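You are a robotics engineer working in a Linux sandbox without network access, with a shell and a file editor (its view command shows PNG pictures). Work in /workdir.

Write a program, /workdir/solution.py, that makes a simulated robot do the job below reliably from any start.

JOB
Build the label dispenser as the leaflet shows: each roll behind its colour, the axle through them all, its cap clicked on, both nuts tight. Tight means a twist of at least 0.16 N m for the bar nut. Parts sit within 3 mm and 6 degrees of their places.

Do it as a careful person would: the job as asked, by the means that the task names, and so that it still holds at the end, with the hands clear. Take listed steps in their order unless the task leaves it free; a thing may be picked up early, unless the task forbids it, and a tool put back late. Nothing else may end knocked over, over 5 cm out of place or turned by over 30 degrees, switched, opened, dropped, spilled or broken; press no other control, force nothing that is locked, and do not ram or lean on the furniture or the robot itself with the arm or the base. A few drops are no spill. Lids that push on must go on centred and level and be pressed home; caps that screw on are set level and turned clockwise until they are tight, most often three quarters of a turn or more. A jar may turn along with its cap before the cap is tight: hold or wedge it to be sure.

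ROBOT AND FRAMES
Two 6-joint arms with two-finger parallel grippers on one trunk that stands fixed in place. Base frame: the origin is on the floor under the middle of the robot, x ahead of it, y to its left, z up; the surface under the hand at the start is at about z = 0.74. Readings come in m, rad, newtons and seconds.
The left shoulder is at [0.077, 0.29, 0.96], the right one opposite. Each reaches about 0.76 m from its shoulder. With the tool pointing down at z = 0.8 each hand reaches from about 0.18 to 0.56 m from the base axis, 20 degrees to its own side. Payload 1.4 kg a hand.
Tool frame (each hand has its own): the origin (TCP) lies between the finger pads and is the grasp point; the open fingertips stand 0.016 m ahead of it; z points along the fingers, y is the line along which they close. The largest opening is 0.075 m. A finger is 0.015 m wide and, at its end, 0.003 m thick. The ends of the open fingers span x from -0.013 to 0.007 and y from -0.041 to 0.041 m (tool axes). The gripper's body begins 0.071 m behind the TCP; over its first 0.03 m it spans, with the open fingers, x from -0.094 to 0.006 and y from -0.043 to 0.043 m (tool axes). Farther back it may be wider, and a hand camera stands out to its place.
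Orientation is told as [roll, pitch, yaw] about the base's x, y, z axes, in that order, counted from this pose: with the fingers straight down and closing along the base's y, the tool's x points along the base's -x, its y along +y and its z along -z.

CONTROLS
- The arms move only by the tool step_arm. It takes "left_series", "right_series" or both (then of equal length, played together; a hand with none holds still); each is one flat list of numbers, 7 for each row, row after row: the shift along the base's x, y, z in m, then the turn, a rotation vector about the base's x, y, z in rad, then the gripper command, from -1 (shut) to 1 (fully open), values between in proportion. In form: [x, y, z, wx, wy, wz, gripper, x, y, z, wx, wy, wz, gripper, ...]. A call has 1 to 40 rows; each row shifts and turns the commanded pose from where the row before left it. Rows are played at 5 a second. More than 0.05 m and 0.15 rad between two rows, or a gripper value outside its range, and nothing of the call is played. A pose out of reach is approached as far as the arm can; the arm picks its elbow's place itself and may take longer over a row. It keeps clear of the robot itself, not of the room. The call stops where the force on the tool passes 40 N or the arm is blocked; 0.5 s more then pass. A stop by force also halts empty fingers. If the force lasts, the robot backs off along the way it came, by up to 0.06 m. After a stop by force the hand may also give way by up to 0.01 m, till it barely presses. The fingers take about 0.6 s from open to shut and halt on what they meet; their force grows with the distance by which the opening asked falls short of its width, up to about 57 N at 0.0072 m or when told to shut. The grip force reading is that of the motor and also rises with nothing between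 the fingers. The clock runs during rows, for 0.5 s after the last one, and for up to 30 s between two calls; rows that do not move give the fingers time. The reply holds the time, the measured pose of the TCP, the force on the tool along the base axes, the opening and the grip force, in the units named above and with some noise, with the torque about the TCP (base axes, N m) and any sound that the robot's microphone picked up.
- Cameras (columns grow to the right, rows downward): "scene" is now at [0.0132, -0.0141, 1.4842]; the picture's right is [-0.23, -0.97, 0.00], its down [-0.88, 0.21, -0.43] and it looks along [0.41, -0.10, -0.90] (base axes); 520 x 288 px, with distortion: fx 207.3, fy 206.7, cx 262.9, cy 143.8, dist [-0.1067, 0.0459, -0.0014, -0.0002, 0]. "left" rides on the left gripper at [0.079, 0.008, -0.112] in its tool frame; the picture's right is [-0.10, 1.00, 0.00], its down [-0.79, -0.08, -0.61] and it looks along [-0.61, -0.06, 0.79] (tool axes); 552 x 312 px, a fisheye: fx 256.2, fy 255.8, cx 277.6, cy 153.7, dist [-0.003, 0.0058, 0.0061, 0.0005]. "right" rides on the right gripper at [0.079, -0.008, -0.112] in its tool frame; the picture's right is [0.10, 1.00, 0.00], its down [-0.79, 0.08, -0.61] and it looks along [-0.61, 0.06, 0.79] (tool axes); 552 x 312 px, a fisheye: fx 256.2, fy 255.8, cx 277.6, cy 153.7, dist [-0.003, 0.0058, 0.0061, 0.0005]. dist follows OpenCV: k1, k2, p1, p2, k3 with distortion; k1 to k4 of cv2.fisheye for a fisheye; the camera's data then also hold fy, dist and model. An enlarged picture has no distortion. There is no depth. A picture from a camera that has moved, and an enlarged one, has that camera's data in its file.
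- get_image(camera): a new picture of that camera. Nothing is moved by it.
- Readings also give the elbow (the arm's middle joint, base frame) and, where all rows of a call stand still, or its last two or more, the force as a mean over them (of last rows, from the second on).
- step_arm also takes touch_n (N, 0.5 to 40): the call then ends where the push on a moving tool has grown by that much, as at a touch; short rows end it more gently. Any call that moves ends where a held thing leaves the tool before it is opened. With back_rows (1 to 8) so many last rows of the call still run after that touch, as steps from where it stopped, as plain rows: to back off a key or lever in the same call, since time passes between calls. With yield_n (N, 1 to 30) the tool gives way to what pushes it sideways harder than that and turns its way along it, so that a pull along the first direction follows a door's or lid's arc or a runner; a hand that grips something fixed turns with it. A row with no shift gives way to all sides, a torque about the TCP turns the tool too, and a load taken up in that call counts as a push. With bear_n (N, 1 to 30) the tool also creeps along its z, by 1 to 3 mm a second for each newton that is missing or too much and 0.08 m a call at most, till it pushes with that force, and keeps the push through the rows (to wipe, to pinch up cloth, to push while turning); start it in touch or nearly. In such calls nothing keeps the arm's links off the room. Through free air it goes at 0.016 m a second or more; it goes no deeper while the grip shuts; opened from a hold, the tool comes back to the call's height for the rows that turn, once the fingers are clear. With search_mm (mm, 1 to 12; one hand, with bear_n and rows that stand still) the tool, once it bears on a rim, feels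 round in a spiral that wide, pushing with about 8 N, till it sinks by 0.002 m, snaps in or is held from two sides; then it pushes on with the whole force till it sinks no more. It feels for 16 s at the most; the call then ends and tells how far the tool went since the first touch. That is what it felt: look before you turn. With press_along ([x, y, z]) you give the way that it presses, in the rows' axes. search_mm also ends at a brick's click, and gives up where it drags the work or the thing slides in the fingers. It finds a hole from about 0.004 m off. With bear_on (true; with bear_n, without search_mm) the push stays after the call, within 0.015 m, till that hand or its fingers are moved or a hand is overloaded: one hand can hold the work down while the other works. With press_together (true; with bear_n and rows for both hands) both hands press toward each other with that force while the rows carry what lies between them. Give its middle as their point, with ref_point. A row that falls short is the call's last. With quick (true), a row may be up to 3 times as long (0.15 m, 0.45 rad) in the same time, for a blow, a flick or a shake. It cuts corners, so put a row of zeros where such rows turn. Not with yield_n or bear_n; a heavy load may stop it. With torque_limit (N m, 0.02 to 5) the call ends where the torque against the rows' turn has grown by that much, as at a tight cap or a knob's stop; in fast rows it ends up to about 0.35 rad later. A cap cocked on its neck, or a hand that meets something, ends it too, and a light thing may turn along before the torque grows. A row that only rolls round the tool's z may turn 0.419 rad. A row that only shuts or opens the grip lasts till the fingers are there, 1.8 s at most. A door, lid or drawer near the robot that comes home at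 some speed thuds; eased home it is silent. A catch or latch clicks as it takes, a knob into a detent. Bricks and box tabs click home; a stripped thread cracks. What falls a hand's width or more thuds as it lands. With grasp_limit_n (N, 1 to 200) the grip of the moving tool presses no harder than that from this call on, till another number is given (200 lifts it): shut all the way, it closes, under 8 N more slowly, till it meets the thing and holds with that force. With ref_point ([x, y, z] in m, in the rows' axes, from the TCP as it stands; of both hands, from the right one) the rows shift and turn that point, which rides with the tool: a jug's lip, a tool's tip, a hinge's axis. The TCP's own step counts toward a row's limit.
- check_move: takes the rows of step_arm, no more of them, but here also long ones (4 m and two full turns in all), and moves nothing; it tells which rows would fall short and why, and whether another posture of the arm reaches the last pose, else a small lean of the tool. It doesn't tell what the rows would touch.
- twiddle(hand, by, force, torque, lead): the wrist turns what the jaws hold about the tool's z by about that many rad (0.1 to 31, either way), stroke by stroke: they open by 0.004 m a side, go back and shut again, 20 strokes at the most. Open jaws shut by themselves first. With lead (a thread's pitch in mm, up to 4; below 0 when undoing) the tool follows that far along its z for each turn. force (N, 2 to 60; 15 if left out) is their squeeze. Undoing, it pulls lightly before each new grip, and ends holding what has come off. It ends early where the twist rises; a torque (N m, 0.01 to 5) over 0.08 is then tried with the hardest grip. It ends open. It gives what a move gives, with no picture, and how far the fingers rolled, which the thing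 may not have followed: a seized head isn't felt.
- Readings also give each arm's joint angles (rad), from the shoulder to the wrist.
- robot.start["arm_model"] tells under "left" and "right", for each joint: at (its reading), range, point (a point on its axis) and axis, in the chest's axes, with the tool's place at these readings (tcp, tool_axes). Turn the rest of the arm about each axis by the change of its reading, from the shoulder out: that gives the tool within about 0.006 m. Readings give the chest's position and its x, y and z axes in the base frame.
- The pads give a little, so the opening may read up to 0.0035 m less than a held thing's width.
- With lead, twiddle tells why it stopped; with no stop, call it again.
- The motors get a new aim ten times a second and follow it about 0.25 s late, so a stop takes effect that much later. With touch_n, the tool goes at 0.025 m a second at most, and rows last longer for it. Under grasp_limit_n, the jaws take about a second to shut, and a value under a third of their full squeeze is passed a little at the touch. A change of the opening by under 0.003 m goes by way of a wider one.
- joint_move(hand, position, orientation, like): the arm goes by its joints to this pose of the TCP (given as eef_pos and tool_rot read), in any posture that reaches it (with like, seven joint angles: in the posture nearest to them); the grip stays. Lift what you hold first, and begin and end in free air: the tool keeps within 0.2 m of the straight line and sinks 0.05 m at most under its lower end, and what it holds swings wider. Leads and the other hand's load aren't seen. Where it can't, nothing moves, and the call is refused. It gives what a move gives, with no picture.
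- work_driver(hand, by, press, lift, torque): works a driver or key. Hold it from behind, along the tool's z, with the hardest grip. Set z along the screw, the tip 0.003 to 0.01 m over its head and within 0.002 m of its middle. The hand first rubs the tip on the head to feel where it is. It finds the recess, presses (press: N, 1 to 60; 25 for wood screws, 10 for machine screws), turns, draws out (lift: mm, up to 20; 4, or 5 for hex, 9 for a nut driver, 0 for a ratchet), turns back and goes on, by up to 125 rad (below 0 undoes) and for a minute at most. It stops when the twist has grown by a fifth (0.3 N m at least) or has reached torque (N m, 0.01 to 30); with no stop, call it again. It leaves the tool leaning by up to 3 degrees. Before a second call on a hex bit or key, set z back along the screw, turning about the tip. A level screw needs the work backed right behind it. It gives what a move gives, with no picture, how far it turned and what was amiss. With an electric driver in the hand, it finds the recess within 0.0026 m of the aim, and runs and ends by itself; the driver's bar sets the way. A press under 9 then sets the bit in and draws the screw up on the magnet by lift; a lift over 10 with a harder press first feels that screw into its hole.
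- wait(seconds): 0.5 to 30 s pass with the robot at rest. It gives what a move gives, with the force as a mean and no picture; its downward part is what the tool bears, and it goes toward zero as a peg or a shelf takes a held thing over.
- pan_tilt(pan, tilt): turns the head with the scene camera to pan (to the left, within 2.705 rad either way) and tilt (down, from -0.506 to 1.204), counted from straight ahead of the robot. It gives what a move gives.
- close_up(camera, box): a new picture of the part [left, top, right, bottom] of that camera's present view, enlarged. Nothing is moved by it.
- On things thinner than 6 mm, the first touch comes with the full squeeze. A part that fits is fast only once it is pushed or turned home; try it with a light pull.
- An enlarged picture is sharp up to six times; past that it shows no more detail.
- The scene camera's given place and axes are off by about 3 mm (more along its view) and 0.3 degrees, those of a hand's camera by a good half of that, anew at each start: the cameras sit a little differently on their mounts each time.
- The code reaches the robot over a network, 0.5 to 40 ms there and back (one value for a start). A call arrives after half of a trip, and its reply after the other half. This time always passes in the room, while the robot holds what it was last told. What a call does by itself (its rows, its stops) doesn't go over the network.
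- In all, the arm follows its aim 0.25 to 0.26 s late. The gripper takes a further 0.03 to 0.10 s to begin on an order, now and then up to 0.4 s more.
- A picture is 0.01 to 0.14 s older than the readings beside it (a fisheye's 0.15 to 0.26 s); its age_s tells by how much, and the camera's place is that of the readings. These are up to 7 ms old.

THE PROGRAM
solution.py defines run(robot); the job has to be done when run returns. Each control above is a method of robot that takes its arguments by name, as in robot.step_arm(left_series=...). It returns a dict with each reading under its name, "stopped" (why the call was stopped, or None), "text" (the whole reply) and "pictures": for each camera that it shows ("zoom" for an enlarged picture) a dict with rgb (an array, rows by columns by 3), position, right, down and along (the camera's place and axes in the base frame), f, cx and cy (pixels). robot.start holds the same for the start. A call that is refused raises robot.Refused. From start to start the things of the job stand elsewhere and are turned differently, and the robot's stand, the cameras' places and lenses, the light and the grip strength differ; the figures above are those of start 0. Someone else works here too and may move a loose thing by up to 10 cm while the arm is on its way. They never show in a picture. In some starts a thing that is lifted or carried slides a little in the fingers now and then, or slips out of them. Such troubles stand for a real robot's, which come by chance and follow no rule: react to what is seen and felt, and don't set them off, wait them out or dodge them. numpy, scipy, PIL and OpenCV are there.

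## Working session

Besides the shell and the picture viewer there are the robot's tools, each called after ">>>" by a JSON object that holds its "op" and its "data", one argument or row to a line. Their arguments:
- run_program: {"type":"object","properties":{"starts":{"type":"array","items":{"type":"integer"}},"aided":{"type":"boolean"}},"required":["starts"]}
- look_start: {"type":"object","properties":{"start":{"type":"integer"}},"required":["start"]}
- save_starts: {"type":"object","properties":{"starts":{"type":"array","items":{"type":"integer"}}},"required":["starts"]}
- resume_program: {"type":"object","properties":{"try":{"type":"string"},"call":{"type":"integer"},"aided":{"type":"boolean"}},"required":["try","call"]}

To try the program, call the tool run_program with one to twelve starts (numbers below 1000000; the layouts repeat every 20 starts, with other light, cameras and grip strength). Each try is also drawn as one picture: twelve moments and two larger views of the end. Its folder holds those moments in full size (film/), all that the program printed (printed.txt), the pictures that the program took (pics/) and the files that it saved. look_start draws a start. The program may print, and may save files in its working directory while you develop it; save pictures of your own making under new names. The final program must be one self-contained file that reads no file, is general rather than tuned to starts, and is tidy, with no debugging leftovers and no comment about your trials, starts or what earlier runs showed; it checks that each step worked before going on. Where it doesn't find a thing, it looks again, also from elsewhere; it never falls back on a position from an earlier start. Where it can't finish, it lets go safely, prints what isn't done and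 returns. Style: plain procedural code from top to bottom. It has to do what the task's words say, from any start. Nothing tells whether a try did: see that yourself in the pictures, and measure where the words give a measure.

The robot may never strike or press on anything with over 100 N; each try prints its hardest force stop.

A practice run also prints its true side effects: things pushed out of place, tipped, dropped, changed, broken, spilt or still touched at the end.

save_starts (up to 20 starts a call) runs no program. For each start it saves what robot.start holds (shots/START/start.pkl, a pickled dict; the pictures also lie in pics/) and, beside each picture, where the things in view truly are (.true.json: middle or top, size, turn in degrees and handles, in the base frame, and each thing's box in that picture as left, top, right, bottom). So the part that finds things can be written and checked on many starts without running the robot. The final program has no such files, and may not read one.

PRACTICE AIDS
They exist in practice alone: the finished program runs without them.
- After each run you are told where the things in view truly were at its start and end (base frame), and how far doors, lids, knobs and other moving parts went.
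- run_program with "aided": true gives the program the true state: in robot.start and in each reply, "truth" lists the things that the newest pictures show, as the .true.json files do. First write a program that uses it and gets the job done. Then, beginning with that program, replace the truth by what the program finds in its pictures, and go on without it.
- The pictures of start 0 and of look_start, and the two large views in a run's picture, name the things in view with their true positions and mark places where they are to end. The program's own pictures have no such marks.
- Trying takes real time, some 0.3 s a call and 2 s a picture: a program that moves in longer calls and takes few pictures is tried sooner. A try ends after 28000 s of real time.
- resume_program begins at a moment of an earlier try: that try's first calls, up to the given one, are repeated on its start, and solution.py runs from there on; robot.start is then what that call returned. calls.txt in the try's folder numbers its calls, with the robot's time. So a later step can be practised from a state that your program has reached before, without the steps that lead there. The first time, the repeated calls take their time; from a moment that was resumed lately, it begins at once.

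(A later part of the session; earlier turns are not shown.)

```bash
cd /workdir && wc -l src/*.py && cat build.py
```

```text
  100 src/a_geometry.py
  156 src/b_shapes.py
  182 src/c_filter.py
  286 src/d_vision.py
  149 src/dev.py
   92 src/e_motion.py
  179 src/f_search.py
  121 src/g_planning.py
  263 src/h_handling.py
  270 src/j_assembly.py
   75 src/k_job.py
 1873 total
import sys,glob
# build.py [exp.py] [--final]
parts=sorted(glob.glob('/workdir/src/[a-z]_*.py'))
s=''.join(open(p).read() for p in parts)
if '--final' not in sys.argv:
    s+='\n\n'+open('/workdir/src/dev.py').read()
    for a in sys.argv[1:]: s+=open(a).read()
else: s=s.rstrip()+'\n'
compile(s,'solution.py','exec')
open('/workdir/solution.py','w').write(s)
```

```bash
cd /workdir && cat src/a_geometry.py src/b_shapes.py src/c_filter.py
```

```text
"""Builds the label dispenser: guide bar, nuts, end plates, dividers, rolls, axle and cap.

The arms' own readings are a few millimetres and degrees off, so every step is guided by pictures.
One Kalman filter holds the errors of the arms and cameras and the poses of all parts; it is fed by
fitting the parts' outlines to the edges in enlarged pictures.
"""
import itertools

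import cv2
import numpy as np
from scipy.spatial import ConvexHull

HANDS = ("left", "right")
X, Y, Z = np.eye(3)
TOOL_DOWN = np.diag([-1.0, 1.0, -1.0])
MAX_OPENING = 0.075

ROBOT = {}    # the robot, its newest readings and the cameras' lenses
ARMS = {}     # for each hand: kinematic model, read pose, opening, what it holds
FRAMES = {}   # parts, fingers and cameras, each posed on a parent frame
BELIEF = {}   # the filter's state vector and covariance


class Trouble(Exception):
    """A step did not work."""


# ---------------------------------------------------------------- rigid motions

def turn(vector):
    """Rotation matrix of a rotation vector."""
    return cv2.Rodrigues(np.asarray(vector, float))[0]


def turn_vector(rotation):
    """Rotation vector of a rotation matrix."""
    sine = (rotation - rotation.T)[[2, 0, 1], [1, 2, 0]] / 2
    if np.linalg.norm(sine) < 1e-3 and np.trace(rotation) > 0:
        return sine
    return cv2.Rodrigues(np.ascontiguousarray(rotation))[0].ravel()


def pose(position=(0, 0, 0), rotation=np.eye(3)):
    matrix = np.eye(4)
    matrix[:3, :3] = rotation
    matrix[:3, 3] = position
    return matrix


def inverse(matrix):
    return pose(-matrix[:3, :3].T @ matrix[:3, 3], matrix[:3, :3].T)


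def apply(matrix, points):
    return np.asarray(points, float) @ matrix[:3, :3].T + matrix[:3, 3]


def shifted(matrix, shift):
    return pose(shift) @ matrix


def turned_about(point, vector):
    """The motion that turns everything about an axis through a point."""
    rotation = turn(vector)
    return pose(point - rotation @ point, rotation)


def difference(goal, start):
    """Shift and rotation vector that lead from one pose to another."""
    return np.r_[goal[:3, 3] - start[:3, 3], turn_vector(goal[:3, :3] @ start[:3, :3].T)]


def unit(vector):
    return vector / np.linalg.norm(vector, axis=-1, keepdims=True)


def angle_between(first, second):
    return np.arctan2(np.linalg.norm(np.cross(first, second)), first @ second)


def shortest_turn(start, end):
    """Rotation vector that takes one direction to another."""
    axis = np.cross(start, end)
    return axis / max(np.linalg.norm(axis), 1e-9) * angle_between(start, end)


def spins(axis, count):
    return [pose(rotation=turn(2 * np.pi * index / count * axis)) for index in range(count)]


def downward(yaw=0.0, pitch=0.0, roll=0.0):
    """Tool orientation: straight down, then tilted, then turned about the vertical."""
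    return turn(yaw * Z) @ turn(pitch * Y) @ turn(roll * X) @ TOOL_DOWN


def twists(axes, points):
    """Columns of velocity at the origin and spin, for turns about axes through points."""
    return np.vstack([np.cross(points, axes).T, axes.T])


# ---------------------------------------------------------------- the kit and the hands (metres)

BASE_HEIGHT = 0.022
BASE_FRONT, BASE_BACK, BASE_HALF = -0.068, 0.040, 0.145
SLOT_PITCH, SLOT_DEPTH = 0.034, 0.014
STUD_X, STUD_Y, STUD_HEIGHT, WASHER_HEIGHT = -0.052, 0.128, 0.0226, 0.0016
BAR_HEIGHT = 0.012
PLATE_RADIUS, PLATE_FOOT, PLATE_HALF, PLATE_HOLE = 0.028, 0.044, 0.0025, 0.0063
AXLE_HEIGHT = PLATE_FOOT - SLOT_DEPTH
AXLE_HALF, KNOB_LENGTH = 0.121, 0.018
ROLL_RADIUS, ROLL_HALF = 0.027, 0.012
NUT_HEIGHT, NUT_BOSS, NUT_PITCH = 0.017, 0.005, 0.001
CAP_HALF = 0.010
FINGER_TIP = 0.0156
ALONG_Y = pose(rotation=turn(-np.pi / 2 * X))


def polyline(corners, step=0.003, closed=False):
    """Edge samples, each a point and a direction, along straight lines."""
    corners = np.array(corners, float)
    ends = np.roll(corners, -1, axis=0) if closed else corners[1:]
    samples = []
    for start, end in zip(corners, ends):
        count = max(1, round(np.linalg.norm(end - start) / step))
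        along = (np.arange(count)[:, None] + 0.5) / count
        samples.append(np.hstack([start + along * (end - start), np.tile(unit(end - start), (count, 1))]))
    return np.vstack(samples)


def ring(radius, centre, count=32):
    """Edge samples on a circle about the z axis."""
    angles = np.linspace(0, 2 * np.pi, count, endpoint=False)
    outward = np.c_[np.cos(angles), np.sin(angles), 0 * angles]
    return np.hstack([np.array(centre) + radius * outward, np.cross(Z, outward)])


def placed(matrix, edges):
    return np.hstack([apply(matrix, edges[:, :3]), edges[:, 3:] @ matrix[:3, :3].T])


def rectangle(xs, ys, z):
    return [(xs[0], ys[0], z), (xs[1], ys[0], z), (xs[1], ys[1], z), (xs[0], ys[1], z)]


def box(xs, ys, zs):
    return np.array(list(itertools.product(xs, ys, zs)), float)


def turned_body(profile, count=24):
    """Corners of a body of revolution about z, given as (radius, height) pairs."""
    return np.vstack([ring(radius, (0, 0, height), count)[:, :3] for radius, height in profile])


def shape(edges=(), solids=(), rounds=()):
    """A model: sharp edges, convex solids (as corners) and cylinders (pose, radius, from, to)."""
    planes = [np.unique(ConvexHull(corners).equations.round(7), axis=0) for corners in solids]
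    edges = np.vstack([np.zeros((0, 6)), *edges])
    return {"edges": edges, "rounds": list(rounds), "corners": list(solids), "planes": planes,
            "points": np.vstack([edges[:, :3], *solids])}


def base_shape():
    outline = (BASE_FRONT, BASE_BACK), (-BASE_HALF, BASE_HALF)
    edges = [polyline(rectangle(*outline, 0), 0.004, True)]
    solids, rounds = [box(*outline, (-BASE_HEIGHT, 0))], []
    for y in np.arange(-3, 4) * SLOT_PITCH:
        edges.append(polyline(rectangle((-0.0285, 0.0285), (y - 0.003, y + 0.003), 0), 0.003, True))
    for y, side in itertools.product(np.arange(-2.5, 3) * SLOT_PITCH, (-1, 1)):
        section = [(0.006, 0), (0.0195, 0), (0.0205, 0.011)]
        solids.append(np.array([(side * x, y + half, z) for x, z in section for half in (-0.01, 0.01)]))
    for y in (-STUD_Y, STUD_Y):
        stud = pose((STUD_X, y, 0))
        edges.append(ring(0.008, (STUD_X, y, WASHER_HEIGHT), 16))
        solids.append(apply(stud, turned_body([(0.003, 0), (0.003, STUD_HEIGHT)], 12)))
        rounds.append((stud, 0.003, 0.004, STUD_HEIGHT - 0.002))
    return shape(edges, solids, rounds)


def bar_shape():
    outline, top = ((-0.008, 0.008), (-0.14, 0.14)), BAR_HEIGHT / 2
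    edges = [polyline(rectangle(*outline, z), 0.004, True) for z in (-top, top)]
    edges += [polyline([(x, y, -top), (x, y, top)]) for x, y in itertools.product(*outline)]
    edges += [ring(0.0036, (0, y, z), 16) for y in (-STUD_Y, STUD_Y) for z in (-top, top)]
    return shape(edges, [box(*outline, (-top, top))])


def plate_shape():
    """The origin is the middle of the hole; the plate's thickness lies along y."""
    arc = [(PLATE_RADIUS * np.cos(a), PLATE_RADIUS * np.sin(a)) for a in np.linspace(0, np.pi, 11)]
    outline = arc + [(-PLATE_RADIUS, -PLATE_FOOT), (PLATE_RADIUS, -PLATE_FOOT)]
    faces = [np.array([(x, y, z) for x, z in outline]) for y in (-PLATE_HALF, PLATE_HALF)]
    edges = [polyline(face, 0.0025, True) for face in faces]
    edges += [polyline([faces[0][k], faces[1][k]], 0.001) for k in (-2, -1)]
    edges += [placed(ALONG_Y, ring(PLATE_HOLE, (0, 0, y), 20)) for y in (-PLATE_HALF, PLATE_HALF)]
    return shape(edges, [np.vstack(faces)])


def roll_shape():
    edges = [placed(ALONG_Y, ring(radius, (0, 0, y), count))
             for y in (-ROLL_HALF, ROLL_HALF) for radius, count in ((ROLL_RADIUS, 64), (0.012, 20))]
    body = turned_body([(ROLL_RADIUS, -ROLL_HALF), (ROLL_RADIUS, ROLL_HALF)])
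    return shape(edges, [apply(ALONG_Y, body)], [(ALONG_Y, ROLL_RADIUS, -ROLL_HALF, ROLL_HALF)])


def axle_shape():
    """The tip points along y."""
    neck, cone = KNOB_LENGTH - AXLE_HALF, AXLE_HALF - 0.01
    knob = [(0.012, 0.001 - AXLE_HALF), (0.012, neck)]
    edges = [placed(ALONG_Y, ring(radius, (0, 0, y), 32)) for radius, y in knob]
    edges.append(placed(ALONG_Y, ring(0.002, (0, 0, AXLE_HALF), 12)))
    bodies = [turned_body(knob), turned_body([(0.005, neck), (0.005, cone), (0.002, AXLE_HALF)], 16)]
    rounds = [(ALONG_Y, 0.012, knob[0][1], neck), (ALONG_Y, 0.005, neck, cone)]
    return shape(edges, [apply(ALONG_Y, body) for body in bodies], rounds)


def nut_shape():
    """The origin is the middle of the underside."""
    head = [(0.0118, NUT_BOSS + 0.0004), (0.0118, NUT_HEIGHT - 0.001), (0.0109, NUT_HEIGHT)]
    boss = [(0.0073, 0), (0.0073, NUT_BOSS)]
    edges = [ring(radius, (0, 0, z), 40) for radius, z in head[:2]]
    edges += [ring(0.0033, (0, 0, NUT_HEIGHT), 32), ring(0.0073, (0, 0, 0), 20)]
    return shape(edges, [turned_body(head), turned_body(boss)], [(pose(), 0.012, head[0][1], head[1][1])])


def cap_shape():
    """The closed end points along z."""
    profile = [(0.012, -CAP_HALF), (0.012, CAP_HALF - 0.002), (0.010, CAP_HALF)]
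    edges = [ring(radius, (0, 0, z), 40) for radius, z in profile]
    return shape(edges, [turned_body(profile)], [(pose(), 0.012, -CAP_HALF, CAP_HALF - 0.002)])


def finger_shape(side):
    """One finger in tool axes, with its pad in the plane y = 0."""
    mirror = np.array([1, side, 1])
    tip = box((-0.0057, 0.0058), (0, 0.0029), (FINGER_TIP,)) * mirror
    knee = box((-0.0291, 0.0056), (0, 0.0079), (-0.0105,)) * mirror
    root = box((-0.083, 0.007), (0, 0.0305), (-0.071,)) * mirror
    edges = [polyline([tip[2], tip[0], knee[0]], 0.001),
             polyline([tip[3], knee[3], 0.7 * knee[3] + 0.3 * root[3]], 0.001)]
    return shape(edges, [np.vstack([tip, knee]), np.vstack([knee, root])])


def hand_shape():
    """The gripper's body and motor in tool axes."""
    motor = apply(pose((-0.044, 0, 0)), turned_body([(0.032, -0.19), (0.032, -0.09)], 12))
    return shape([], [box((-0.094, 0.006), (-0.048, 0.048), (-0.101, -0.071)), motor])


SHAPES = {"base": base_shape(), "bar": bar_shape(), "plate": plate_shape(), "roll": roll_shape(),
          "axle": axle_shape(), "nut": nut_shape(), "cap": cap_shape(), "hand": hand_shape(),
          "finger -1": finger_shape(-1), "finger 1": finger_shape(1), "none": shape(),
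          "camera": shape([], [box((-0.016, 0.016), (-0.016, 0.016), (-0.032, -0.002))]),
          "leaflet": shape([], [box((0.205, 0.3), (-0.23, 0.23), (-BASE_HEIGHT, 0.3))])}
OBSTACLES = ("base", "bar", "plate", "roll", "axle", "nut", "cap", "leaflet")


# ---------------------------------------------------------------- kinematics

def chain(hand, angles):
    """The tool's pose and each joint's axis and place at these joint angles."""
    arm = ARMS[hand]
    motion, axes, points = pose(), [], []
    for axis, point, angle in zip(arm["axes"], arm["points"], angles - arm["home"]):
        axes.append(motion[:3, :3] @ axis)
        points.append(apply(motion, point))
        motion = motion @ turned_about(point, angle * axis)
    return motion @ arm["tool"], np.array(axes), np.array(points)


def joints_for(hand, goal):
    """Joint angles that put the tool at a pose, and the smallest room that a joint has left."""
    arm = ARMS[hand]
    reach = goal[:3, 3] - 0.044 * goal[:3, 0] - 0.15 * goal[:3, 2] - arm["points"][0]
    heading = np.arctan2(reach[1], reach[0]) * arm["axes"][0][2]
    angles = np.array([heading, 0.6, 1.5, 1.0, 1.57, 0.0])
    for _ in range(25):
        tool, axes, points = chain(hand, angles)
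        error = difference(goal, tool)
        if np.abs(error).max() < 1e-4:
            low, high = arm["range"].T
            return angles, min((angles - low).min(), (high - angles).min(), angles[2] - 0.25)
        jacobian = twists(axes, points - tool[:3, 3])
        step = np.linalg.solve(jacobian.T @ jacobian + 1e-5 * np.eye(6), jacobian.T @ error)
        angles = angles + step / max(1.0, np.abs(step).max() / 0.6)
    return angles, -1.0


def gravity_torques(tool, axes, points):
    """Rough torque of the arm's own weight on each joint."""
    weights = [(1, 1.5, points[1:3].mean(0)), (2, 1.0, points[2:4].mean(0)), (3, 0.5, points[4]),
               (5, 0.9, apply(tool, (-0.03, 0, -0.11)))]
    torques = np.zeros(6)
    for last, mass, centre in weights:
        moments = np.cross(centre - points, -9.81 * mass * Z)
        torques[:last + 1] += (moments * axes).sum(1)[:last + 1]
    return torques


# ---------------------------------------------------------------- the filter

JOINT_OFFSET = np.array([0.012, 0.025, 0.02, 0.04, 0.04, 0.05])
JOINT_SAG = np.array([0, 0.001, 0.001, 0.012, 0.010, 0])
JOINT_PLAY = np.array([0.003, 0.002, 0.003, 0.003, 0.003, 0.003])
SCENE_CAMERA_ERROR = np.array([0.003, 0.003, 0.005, 0.005, 0.005, 0.005])


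def new_states(spread, mean=0.0):
    """Appends states to the filter and returns their indices."""
    count = len(BELIEF["mean"])
    BELIEF["mean"] = np.r_[BELIEF["mean"], np.zeros(len(spread)) + mean]
    BELIEF["cov"] = np.pad(BELIEF["cov"], (0, len(spread)))
    indices = np.arange(count, count + len(spread))
    BELIEF["cov"][indices, indices] = np.square(spread)
    return indices


def fade(indices, keep, spread):
    """Lets states forget: each keeps a share of its value and tends to the given spread."""
    BELIEF["mean"][indices] *= keep
    BELIEF["cov"][indices] *= np.reshape(keep, (-1, 1))
    BELIEF["cov"][:, indices] *= keep
    BELIEF["cov"][indices, indices] += (1 - np.square(keep)) * np.square(spread)


def loosen(name, spread):
    """Allows for a part having moved by about this much, in its own axes."""
    indices = FRAMES[name]["states"]
    BELIEF["cov"][indices, indices] += np.square(spread)


def set_frame(name, parent, local, spread, kind=None):
    """Poses a frame on its parent, forgetting what was known of it."""
    if name not in FRAMES:
        FRAMES[name] = {"states": new_states(np.zeros(6)), "kind": kind or "none"}
    FRAMES[name].update(parent=parent, local=local, lost=False)
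    fade(FRAMES[name]["states"], np.zeros(6), spread)


def attach(name, parent, spread):
    """Hands a part over to another parent, where it is now."""
    set_frame(name, parent, inverse(where(parent)) @ where(name), spread)


def arm_error(hand, angles, mean):
    """The motion from the read to the true tool pose, and its change with the filter's states."""
    arm = ARMS[hand]
    read, axes, points = chain(hand, angles)
    torques = gravity_torques(read, axes, points)
    error = mean[arm["offset"]] + mean[arm["play"]] + mean[arm["sag"]] * torques
    true, axes, points = chain(hand, angles + error)
    jacobian = np.zeros((6, len(mean)))
    jacobian[:, arm["offset"]] = jacobian[:, arm["play"]] = twists(axes, points)
    jacobian[:, arm["sag"]] = twists(axes, points) * torques
    return true @ inverse(read), jacobian


def frame(name, mean):
    """The pose of a hand or frame, and its twist for a change of each of the filter's states."""
    if name == "room":
        return pose(), np.zeros((6, len(mean)))
    if name in HANDS:
        error, jacobian = arm_error(name, ARMS[name]["angles"], mean)
        return error @ ARMS[name]["read"], jacobian
    entry = FRAMES[name]
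    matrix, jacobian = frame(entry["parent"], mean)
    error = mean[entry["states"]]
    matrix = matrix @ entry["local"] @ pose(error[:3], turn(error[3:]))
    jacobian[:3, entry["states"][:3]] = matrix[:3, :3] @ turn(-error[3:])
    jacobian[:, entry["states"][3:]] = twists(matrix[:3, :3].T, matrix[:3, 3])
    return matrix, jacobian


def where(name, seen_from="room"):
    """The best estimate of a pose."""
    return inverse(frame(seen_from, BELIEF["mean"])[0]) @ frame(name, BELIEF["mean"])[0]


def reading_for(hand, goal):
    """The pose that the arm reads when the tool truly is at the goal, with its joint angles."""
    mean = BELIEF["mean"].copy()
    mean[ARMS[hand]["play"]] = 0
    reading = inverse(arm_error(hand, ARMS[hand]["angles"], mean)[0]) @ goal
    angles, room = joints_for(hand, reading)
    return inverse(arm_error(hand, angles, mean)[0]) @ goal, angles, room


def note_readings(reply):
    """Takes over the readings of a reply, and lets the filter follow the arms."""
    ROBOT["last"] = reply
    ROBOT["heard"] += str(reply.get("heard", ""))
    for hand in HANDS:
        arm = ARMS[hand]
        roll, pitch, yaw = reply[hand + "_tool_rot"]
        angles = np.array(reply[hand + "_joint angles"])[arm["joints"]]
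        travel = np.abs(angles - arm["angles"])
        if travel.max() > 0:
            fade(arm["play"], np.exp(-travel / 0.02 - travel.max() / 0.2), JOINT_PLAY)
            BELIEF["cov"][arm["offset"], arm["offset"]] += min(travel.max(), 0.5) * 0.002 ** 2
        arm.update(read=pose(reply[hand + "_eef_pos"], downward(yaw, pitch, roll)), angles=angles,
                   gap=reply[hand + "_finger_gap"])
        for side in (-1, 1):
            FRAMES[f"{hand} finger {side}"]["local"] = pose(side * arm["gap"] / 2 * Y)


def camera_pose(picture):
    axes = np.array([picture["right"], picture["down"], picture["along"]], float).T
    return pose(picture["position"], turn(turn_vector(axes)))


def set_up(robot):
    """Fills the tables from what the robot tells at the start."""
    start = robot.start
    for table in (ROBOT, ARMS, FRAMES, BELIEF):
        table.clear()
    ROBOT.update(robot=robot, lenses=dict(start["pictures"]), random=np.random.default_rng(0), heard="")
    BELIEF.update(mean=np.zeros(0), cov=np.zeros((0, 0)))
    chest = pose(start["chest position"], np.array(start["chest axes"], float).T)
    for hand in HANDS:
        model = start["arm_model"][hand]
        joints = np.flatnonzero(np.abs(model["axis"]).sum(1))
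        home = np.array(model["at"])[joints]
        ARMS[hand] = {
            "joints": joints, "home": home, "angles": home, "range": np.array(model["range"])[joints],
            "axes": unit(np.array(model["axis"])[joints]) @ chest[:3, :3].T,
            "points": apply(chest, np.array(model["point"])[joints]),
            "tool": chest @ pose(model["tcp"], turn(turn_vector(np.array(model["tool_axes"]).T))),
            "offset": new_states(JOINT_OFFSET), "play": new_states(JOINT_PLAY),
            "sag": new_states(JOINT_SAG / 2, JOINT_SAG), "opening": MAX_OPENING, "holds": None}
        set_frame(hand + " body", hand, pose(), np.zeros(6), "hand")
        for side in (-1, 1):
            set_frame(f"{hand} finger {side}", hand, pose(), np.zeros(6), f"finger {side}")
    note_readings(start)
    for hand in HANDS:
        mount = inverse(ARMS[hand]["read"]) @ camera_pose(start["pictures"][hand])
        set_frame(hand + " camera", hand, mount, [0.002] * 3 + [0.003] * 3, "camera")
    set_frame("scene camera", "room", camera_pose(start["pictures"]["scene"]), SCENE_CAMERA_ERROR)
```

```bash
cd /workdir && cat src/d_vision.py src/e_motion.py
```

```text
# ---------------------------------------------------------------- pictures and outlines

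DIRECTIONS = 8


def lens_pixels(camera, points):
    """Where points appear in a camera's whole picture."""
    lens = ROBOT["lenses"][camera]
    x, y, z = apply(inverse(where(camera + " camera")), points).T
    radius = np.hypot(x, y) + 1e-9
    if lens["model"] == "fisheye":
        bent = np.arctan2(radius, z)
    else:
        slope = np.minimum(radius / np.maximum(z, 1e-3), 1.6)
        bent = slope * (1 + lens["dist"][0] * slope ** 2 + lens["dist"][1] * slope ** 4)
    return np.c_[x, y] * (lens["f"] * bent / radius)[:, None] + (lens["cx"], lens["cy"])


def prepare(camera, picture):
    """A view: the picture, with the nearest edge pixel of each direction for every pixel."""
    image = cv2.GaussianBlur(np.log(picture["rgb"].astype(np.float32) + 30), (0, 0), 0.8)
    gradients = [cv2.Sobel(image, cv2.CV_32F, *order) * 250 for order in ((1, 0), (0, 1))]
    channel = np.hypot(*gradients).argmax(2)[..., None]
    across, down = [np.take_along_axis(gradient, channel, 2)[..., 0] for gradient in gradients]
    edges = cv2.Canny(across.astype(np.int16), down.astype(np.int16), 35, 70, L2gradient=True) > 0
    direction = np.arctan2(down, across) * DIRECTIONS / np.pi
    nearest = np.full((DIRECTIONS, *edges.shape, 2), -999, np.int16)
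    for index in range(DIRECTIONS):
        mask = edges & (np.abs((direction - index + DIRECTIONS / 2) % DIRECTIONS - DIRECTIONS / 2) < 0.9)
        if mask.any():
            labels = cv2.distanceTransformWithLabels(np.uint8(~mask), cv2.DIST_L2, 5,
                                                     labelType=cv2.DIST_LABEL_PIXEL)[1]
            nearest[index] = np.argwhere(mask)[:, ::-1].astype(np.int16)[labels - 1]
    hsv = cv2.cvtColor(picture["rgb"].astype(np.float32) / 255, cv2.COLOR_RGB2HSV)
    return {"camera": camera + " camera", "rgb": picture["rgb"], "hsv": hsv, "image": image, "nearest": nearest,
            "f": picture["f"], "centre": np.array([picture["cx"], picture["cy"]]),
            "size": np.array(edges.shape[::-1])}


def pixel_box(camera, points, margin):
    """The corners of the part of a camera's picture that covers the points and a margin round them."""
    points = np.reshape(points, (-1, 1, 3)) + box(*[(-margin, margin)] * 3)
    pixels = lens_pixels(camera, points.reshape(-1, 3))
    size = np.array(ROBOT["lenses"][camera]["rgb"].shape[1::-1])
    low = np.clip(pixels.min(0), 0, size - 40)
    return low, np.clip(pixels.max(0), low + 40, size)


def enlarge(camera, low, high):
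    reply = ROBOT["robot"].close_up(camera=camera, box=[int(value) for value in (*low, *high)])
    picture = reply["pictures"]["zoom"]
    if camera in HANDS:
        ARMS[camera]["read"] = camera_pose(picture) @ inverse(FRAMES[camera + " camera"]["local"])
    return picture


def look(camera, points, margin=0.01):
    """An enlarged view that covers the points, with a margin in metres round them."""
    return prepare(camera, enlarge(camera, *pixel_box(camera, points, margin)))


def stitch(pictures, points):
    """One view of the points, put together from enlarged pictures of the scene camera."""
    focus = 850.0
    seen = apply(inverse(where("scene camera")), points)
    pixels = focus * np.clip(seen[:, :2] / seen[:, 2:], -1.3, 1.3)
    size = np.ptp(pixels, axis=0).astype(int)
    total, weight = np.zeros((size[1], size[0], 3)), np.full((size[1], size[0], 1), 1e-6)
    for picture in pictures:
        scale = focus / picture["f"]
        shift = -pixels.min(0) - scale * np.array([picture["cx"], picture["cy"]])
        warp = np.c_[scale * np.eye(2), shift]
        share = np.outer(*map(np.bartlett, picture["rgb"].shape[:2]))
        share = cv2.warpAffine(share, warp, size)[..., None]
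        total += share * cv2.warpAffine(picture["rgb"], warp, size, flags=cv2.INTER_CUBIC)
        weight += share
    centre = -pixels.min(0)
    return prepare("scene", {"rgb": np.uint8(total / weight), "f": focus, "cx": centre[0], "cy": centre[1]})


def overview(points):
    """A sharp view of a wide area from the scene camera."""
    low, high = pixel_box("scene", points, 0)
    tile = np.minimum((140, 78), high - low)
    starts = [np.linspace(first, last, int(np.ceil((last - first) / (0.8 * length))) + 1)
              for first, last, length in zip(low, high - tile, tile)]
    return stitch([enlarge("scene", start, start + tile) for start in itertools.product(*starts)], points)


def project(view, points):
    """Pixels of points that are given in the camera's axes."""
    return view["centre"] + view["f"] * points[..., :2] / np.maximum(points[..., 2:], 1e-3)


def inside(view, pixels, border=3):
    return ((pixels > border) & (pixels < view["size"] - 1 - border)).all(-1)


def behind(planes, eye, points, grow):
    """Which points a convex solid, grown by a margin, hides from the eye."""
    start = planes[:, :3] @ eye + planes[:, 3] - grow
    fall = start - (points @ planes[:, :3].T + planes[:, 3] - grow)
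    crossing = start / np.where(np.abs(fall) < 1e-12, 1e-12, fall)
    enter = np.where(fall >= 0, crossing, 0).max(1, initial=0)
    return enter < np.where(fall < 0, crossing, 1).min(1, initial=1)


def behind_arm(hand, eye, points):
    """Which points the links of an arm hide from the eye."""
    joints = chain(hand, ARMS[hand]["angles"])[2]
    links = [np.linspace(joints[k], joints[k + 1], count) for k, count in ((1, 8), (2, 8), (3, 3))]
    centres, rays = np.vstack(links) - eye, points - eye
    along = np.clip(rays @ centres.T / (rays ** 2).sum(1)[:, None], 0, 1)
    return (np.linalg.norm(along[..., None] * rays[:, None] - centres, axis=2) < 0.045).any(1)


def all_poses(mean):
    """The pose of every frame."""
    poses = {name: frame(name, mean)[0] for name in ("room", *HANDS)}
    while len(poses) < len(FRAMES) + 3:
        for name, entry in FRAMES.items():
            if name not in poses and entry["parent"] in poses:
                error = mean[entry["states"]]
                poses[name] = poses[entry["parent"]] @ entry["local"] @ pose(error[:3], turn(error[3:]))
    return poses


def unhidden(camera, points, poses, own=None):
    """Which points a camera sees past the parts, hands and arms."""
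    eye = poses[camera][:3, 3]
    hidden = np.zeros(len(points), bool)
    for name, entry in FRAMES.items():
        if name not in poses or entry["lost"] and name != own:
            continue
        into = inverse(poses[name])
        local_eye, local_points = apply(into, eye), apply(into, points)
        for planes in SHAPES[entry["kind"]]["planes"]:
            hidden |= behind(planes, local_eye, local_points, -0.0002 if name == own else 0.0003)
    if camera == "scene camera" and "left" in poses:
        hidden |= behind_arm("left", eye, points) | behind_arm("right", eye, points)
    return ~hidden


def outline(name, eye, focus):
    """A part's edges and, for an eye in the part's axes, the outlines of round faces that show wide enough."""
    model = SHAPES[FRAMES[name]["kind"]]
    edges = [model["edges"]]
    for matrix, radius, start, end in model["rounds"]:
        x, y, _ = apply(inverse(matrix), eye)
        if 1.5 < np.hypot(x, y) / radius < focus / 6:
            for side in (-1, 1):
                angle = np.arctan2(y, x) + side * np.arccos(radius / np.hypot(x, y))
                ends = [(radius * np.cos(angle), radius * np.sin(angle), z) for z in (start, end)]
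                edges.append(placed(matrix, polyline(ends, 0.002 if end - start < 0.05 else 0.003)))
    return np.vstack(edges)


def inner_twins(edges, pixels, normals):
    """Which samples lie just inside another edge, too near it to be told apart in the picture."""
    outward = normals * np.sign(((pixels - pixels.sum(0) / max(len(pixels), 1)) * normals).sum(1))[:, None]
    ahead = outward @ pixels.T - (outward * pixels).sum(1)[:, None]
    first, second = np.nonzero((ahead > 0) & (ahead < 3) & (np.abs(edges[:, 3:] @ edges[:, 3:].T) > 0.995))
    apart = edges[second, :3] - edges[first, :3]
    along = np.abs((apart * edges[first, 3:]).sum(1))
    twins = (along < 0.0025) & (np.linalg.norm(apart, axis=1) > along + 0.0015)
    return np.isin(np.arange(len(edges)), first[twins])


def visible_edges(view, name, poses):
    """Point, pixel and normal in the picture of each edge sample that a view should show."""
    camera, part = poses[view["camera"]], poses[name]
    edges = placed(part, outline(name, apply(inverse(part), camera[:3, 3]), view["f"]))
    seen = placed(inverse(camera), edges)
    pixels = project(view, seen[:, :3])
    along = project(view, seen[:, :3] + 1e-4 * seen[:, 3:]) - pixels
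    keep = inside(view, pixels) & (seen[:, 2] > 0.03)
    keep &= np.linalg.norm(along, axis=1) * seen[:, 2] > 2e-5 * view["f"]
    keep[keep] = unhidden(view["camera"], edges[keep, :3], poses, name)
    normals = unit(along[:, ::-1] * (-1, 1) + 1e-12)
    keep[keep] = ~inner_twins(edges[keep], pixels[keep], normals[keep])
    return edges[keep, :3], pixels[keep], normals[keep]


def expected_edges(view, name, poses):
    """Pixel, normal and the pixel's change with the part's twist, for each visible edge sample."""
    points, pixels, normals = visible_edges(view, name, poses)
    camera = poses[view["camera"]]
    seen = apply(inverse(camera), points)
    slopes = camera[:3, :2].T - (seen[:, :2] / seen[:, 2:])[..., None] * camera[:3, 2]
    slopes *= (view["f"] / seen[:, 2])[:, None, None]
    change = np.concatenate([slopes, np.cross(points[:, None], slopes)], axis=2)
    return pixels, normals, change


def nearest_edges(view, pixels, normals):
    """For pixels of any shape (..., samples, 2): the way to the nearest edge of the same direction."""
    index = np.round(np.arctan2(normals[:, 1], normals[:, 0]) * DIRECTIONS / np.pi).astype(int)
    column, row = np.moveaxis(np.clip(np.round(pixels), 0, view["size"] - 1).astype(int), -1, 0)
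    return view["nearest"][index % DIRECTIONS, row, column] - pixels


def fine_edges(view, pixels, normals, reach):
    """The distance along each normal to the edge there, to a fraction of a pixel, or NaN."""
    steps = np.arange(-reach - 1.5, reach + 1.6, 0.5)
    profile = 0
    for aside in (-1.5, 0, 1.5):
        grid = (pixels + aside * normals[:, ::-1] * (-1, 1))[:, None] + steps[:, None] * normals[:, None]
        profile = profile + cv2.remap(view["image"], grid.astype(np.float32), None, cv2.INTER_LINEAR,
                                      borderMode=cv2.BORDER_REPLICATE) / 3
    profile = np.exp(0.5 * profile)
    contrast = np.linalg.norm(profile[:, 4:] - profile[:, :-4], axis=2)
    before, middle, after, steps = contrast[:, :-2], contrast[:, 1:-1], contrast[:, 2:], steps[3:-3]
    peaks = (middle >= before) & (middle > after) & (middle > 0.35)
    best = np.argmax(peaks * np.sqrt(middle) * np.exp(-(steps / reach) ** 2), axis=1)
    before, middle, after = [values[np.arange(len(best)), best] for values in (before, middle, after)]
    offsets = steps[best] + 0.25 * (before - after) / np.minimum(before - 2 * middle + after, -1e-6)
    return np.where(peaks.any(1), offsets, np.nan)


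def search_outline(views, expected, changes):
    """Tries many poses from the prior, slides each onto the nearest edges, and returns the best."""
    every = [slice(None, None, 1 + len(pixels) // 160) for pixels, _, _ in expected]
    size = changes[0].shape[2]
    spread = max(np.sqrt(np.mean(np.square(change).sum((1, 2)))) for change in changes if len(change))
    guesses = ROBOT["random"].normal(size=(int(np.clip(spread * 12, 30, 300)), size)) * 1.2
    guesses[0] = 0
    for width in np.geomspace(np.clip(spread / 2, 2, 10), 1.2, 9):
        information, pull, score = np.eye(size), -guesses, -0.3 * np.square(guesses).sum(1)
        for view, (pixels, normals, _), change, some in zip(views, expected, changes, every):
            pixels, normals, change = pixels[some], normals[some], change[some]
            ways = nearest_edges(view, pixels + np.einsum("nij,gj->gni", change, guesses), normals)
            weights = 1 / (1 + np.square(ways).sum(2) / width ** 2) ** 2
            slopes = np.einsum("ni,nij->nj", normals, change)
            information = information + (weights[..., None] * slopes).transpose(0, 2, 1) @ slopes / width ** 2
            pull = pull + (weights * (ways * normals).sum(2)) @ slopes / width ** 2
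            score = score + np.sqrt(weights).sum(1)
        best = guesses[np.argmax(score)]
        guesses = guesses + np.linalg.solve(information, pull[..., None])[..., 0]
    return best


def fit(name, views, least=0.5):
    """Fits a part's outline to the views and updates the filter; tells whether the part was found."""
    mean, cov = BELIEF["mean"], BELIEF["cov"]
    relative = np.vstack([frame(name, mean)[1] - frame(view["camera"], mean)[1] for view in views])
    variances, axes = np.linalg.eigh(relative @ cov @ relative.T)
    axes = axes[:, variances > 1e-12] / np.sqrt(variances[variances > 1e-12])
    gain = cov @ relative.T @ axes
    motions = (relative @ gain).reshape(len(views), 6, -1)
    guess = np.zeros(gain.shape[1])
    for reach in (None, 4, 2.5, 2):
        poses = all_poses(mean + gain @ guess)
        expected = [expected_edges(view, name, poses) for view in views]
        changes = [change @ motion for (_, _, change), motion in zip(expected, motions)]
        if sum(map(len, changes)) < 15:
            return False
        if reach is None:
            guess = search_outline(views, expected, changes)
            continue
        offsets, slopes, weights = [], [], []
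        for view, (pixels, normals, _), change in zip(views, expected, changes):
            if len(pixels):
                offsets.append(fine_edges(view, pixels, normals, reach))
                slopes.append(np.einsum("ni,nij->nj", normals, change))
                weights.append(np.full(len(pixels), min(1.0, 60 / len(pixels))))
        offsets, slopes, weights = np.concatenate(offsets), np.vstack(slopes), np.concatenate(weights)
        found, offsets = ~np.isnan(offsets), np.nan_to_num(offsets)
        step = np.zeros_like(guess)
        for _ in range(4):
            trust = weights * found / (1 + np.square((offsets - slopes @ step) / (0.3 * reach)))
            information = np.eye(len(guess)) + (slopes.T * trust) @ slopes
            step = np.linalg.solve(information, slopes.T @ (trust * offsets) - guess)
        guess = guess + step
    FRAMES[name]["share"] = np.mean(found & (np.abs(offsets - slopes @ step) < 1.0))
    FRAMES[name]["match"] = {"share": FRAMES[name]["share"], "count": len(found), "surprise": np.linalg.norm(guess)}
    if FRAMES[name]["share"] < least or np.linalg.norm(guess) > 7:
        return False
    BELIEF["mean"] = mean + gain @ guess
    BELIEF["cov"] = cov - gain @ (np.eye(len(guess)) - np.linalg.inv(information)) @ gain.T
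    return True


def corners_of(name):
    return apply(where(name), np.vstack(SHAPES[FRAMES[name]["kind"]]["corners"]))




# ---------------------------------------------------------------- moving the arms

def rows_for(hand, steps):
    grip = 2 * ARMS[hand]["opening"] / MAX_OPENING - 1
    return {hand + "_series": [float(value) for step in steps for value in (*step, grip)]}


def check_hands():
    """Raises if a part has left the fingers."""
    for hand, arm in ARMS.items():
        if arm["holds"] and arm["gap"] < arm["width"] - 0.003:
            name = arm["holds"]
            release(hand, "room")
            FRAMES[name]["lost"] = True
            raise Trouble(f"the {name} slipped out of the {hand} hand")


def play(hand, steps, settle=1, **options):
    """Plays rows of shift and turn; tells whether a limit given in the options ended them."""
    steps = list(steps) + [np.zeros(6)] * settle
    for first in range(0, len(steps), 40):
        reply = ROBOT["robot"].step_arm(**rows_for(hand, steps[first:first + 40]), **options)
        note_readings(reply)
        check_hands()
        if reply["stopped"] and not options:
            raise Trouble(f"the {hand} hand was stopped: {reply['stopped']}")
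        if reply["stopped"]:
            return True
    return False


def equal_steps(change, step=0.02):
    count = int(max(np.linalg.norm(change[:3]) / step, np.linalg.norm(change[3:]) / (4 * step))) + 1
    return [change / count] * count


def shift_hand(hand, shift, step=0.01, **options):
    return play(hand, equal_steps(np.r_[shift, 0, 0, 0], step), **options)


def move(hand, goal, step=0.01, **options):
    """Takes the tool to a true pose on a straight line, turning the way that the joints allow."""
    arm = ARMS[hand]
    reading, angles, room = reading_for(hand, goal)
    if room < 0:
        raise Trouble(f"the {hand} hand does not reach its goal")
    change = difference(reading, arm["read"])
    if np.linalg.norm(change[3:]) < 1.5:
        return play(hand, equal_steps(change, step), **options)
    middle = pose(arm["read"][:3, 3] + change[:3] / 2, chain(hand, (angles + arm["angles"]) / 2)[0][:3, :3])
    halves = difference(middle, arm["read"]), difference(reading, middle)
    return play(hand, equal_steps(halves[0], step) + equal_steps(halves[1], step), **options)


def nudge(hand, goal, step=0.005):
    """Shifts the command by what the tool still lacks of a true pose."""
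    play(hand, equal_steps(difference(goal, where(hand)), step))


def follow(hand, goals, **options):
    """Takes the tool along true poses that lie close together, from the first one, where it is."""
    readings = [reading_for(hand, goal)[0] for goal in goals]
    return play(hand, [difference(after, before) for before, after in itertools.pairwise(readings)], **options)


def set_opening(hand, opening, **options):
    ARMS[hand]["opening"] = min(opening, MAX_OPENING)
    play(hand, [], settle=2, **options)


def grasp(hand, name, width, force=200):
    """Shuts the fingers on a part of this width."""
    opening = ARMS[hand]["opening"]
    set_opening(hand, 0, grasp_limit_n=force)
    if not width - 0.0035 < ARMS[hand]["gap"] < width + 0.0025:
        set_opening(hand, opening)
        FRAMES[name]["lost"] = True
        raise Trouble(f"the {name} is not between the fingers")
    attach(name, hand, [0.001] * 3 + [0.02] * 3)
    ARMS[hand].update(holds=name, width=ARMS[hand]["gap"])


def release(hand, parent):
    attach(ARMS[hand]["holds"], parent, [0.001] * 3 + [0.02] * 3)
    ARMS[hand]["holds"] = None


def let_go(hand, clearance=0.012):
    release(hand, "base")
    set_opening(hand, ARMS[hand]["width"] + clearance)
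```

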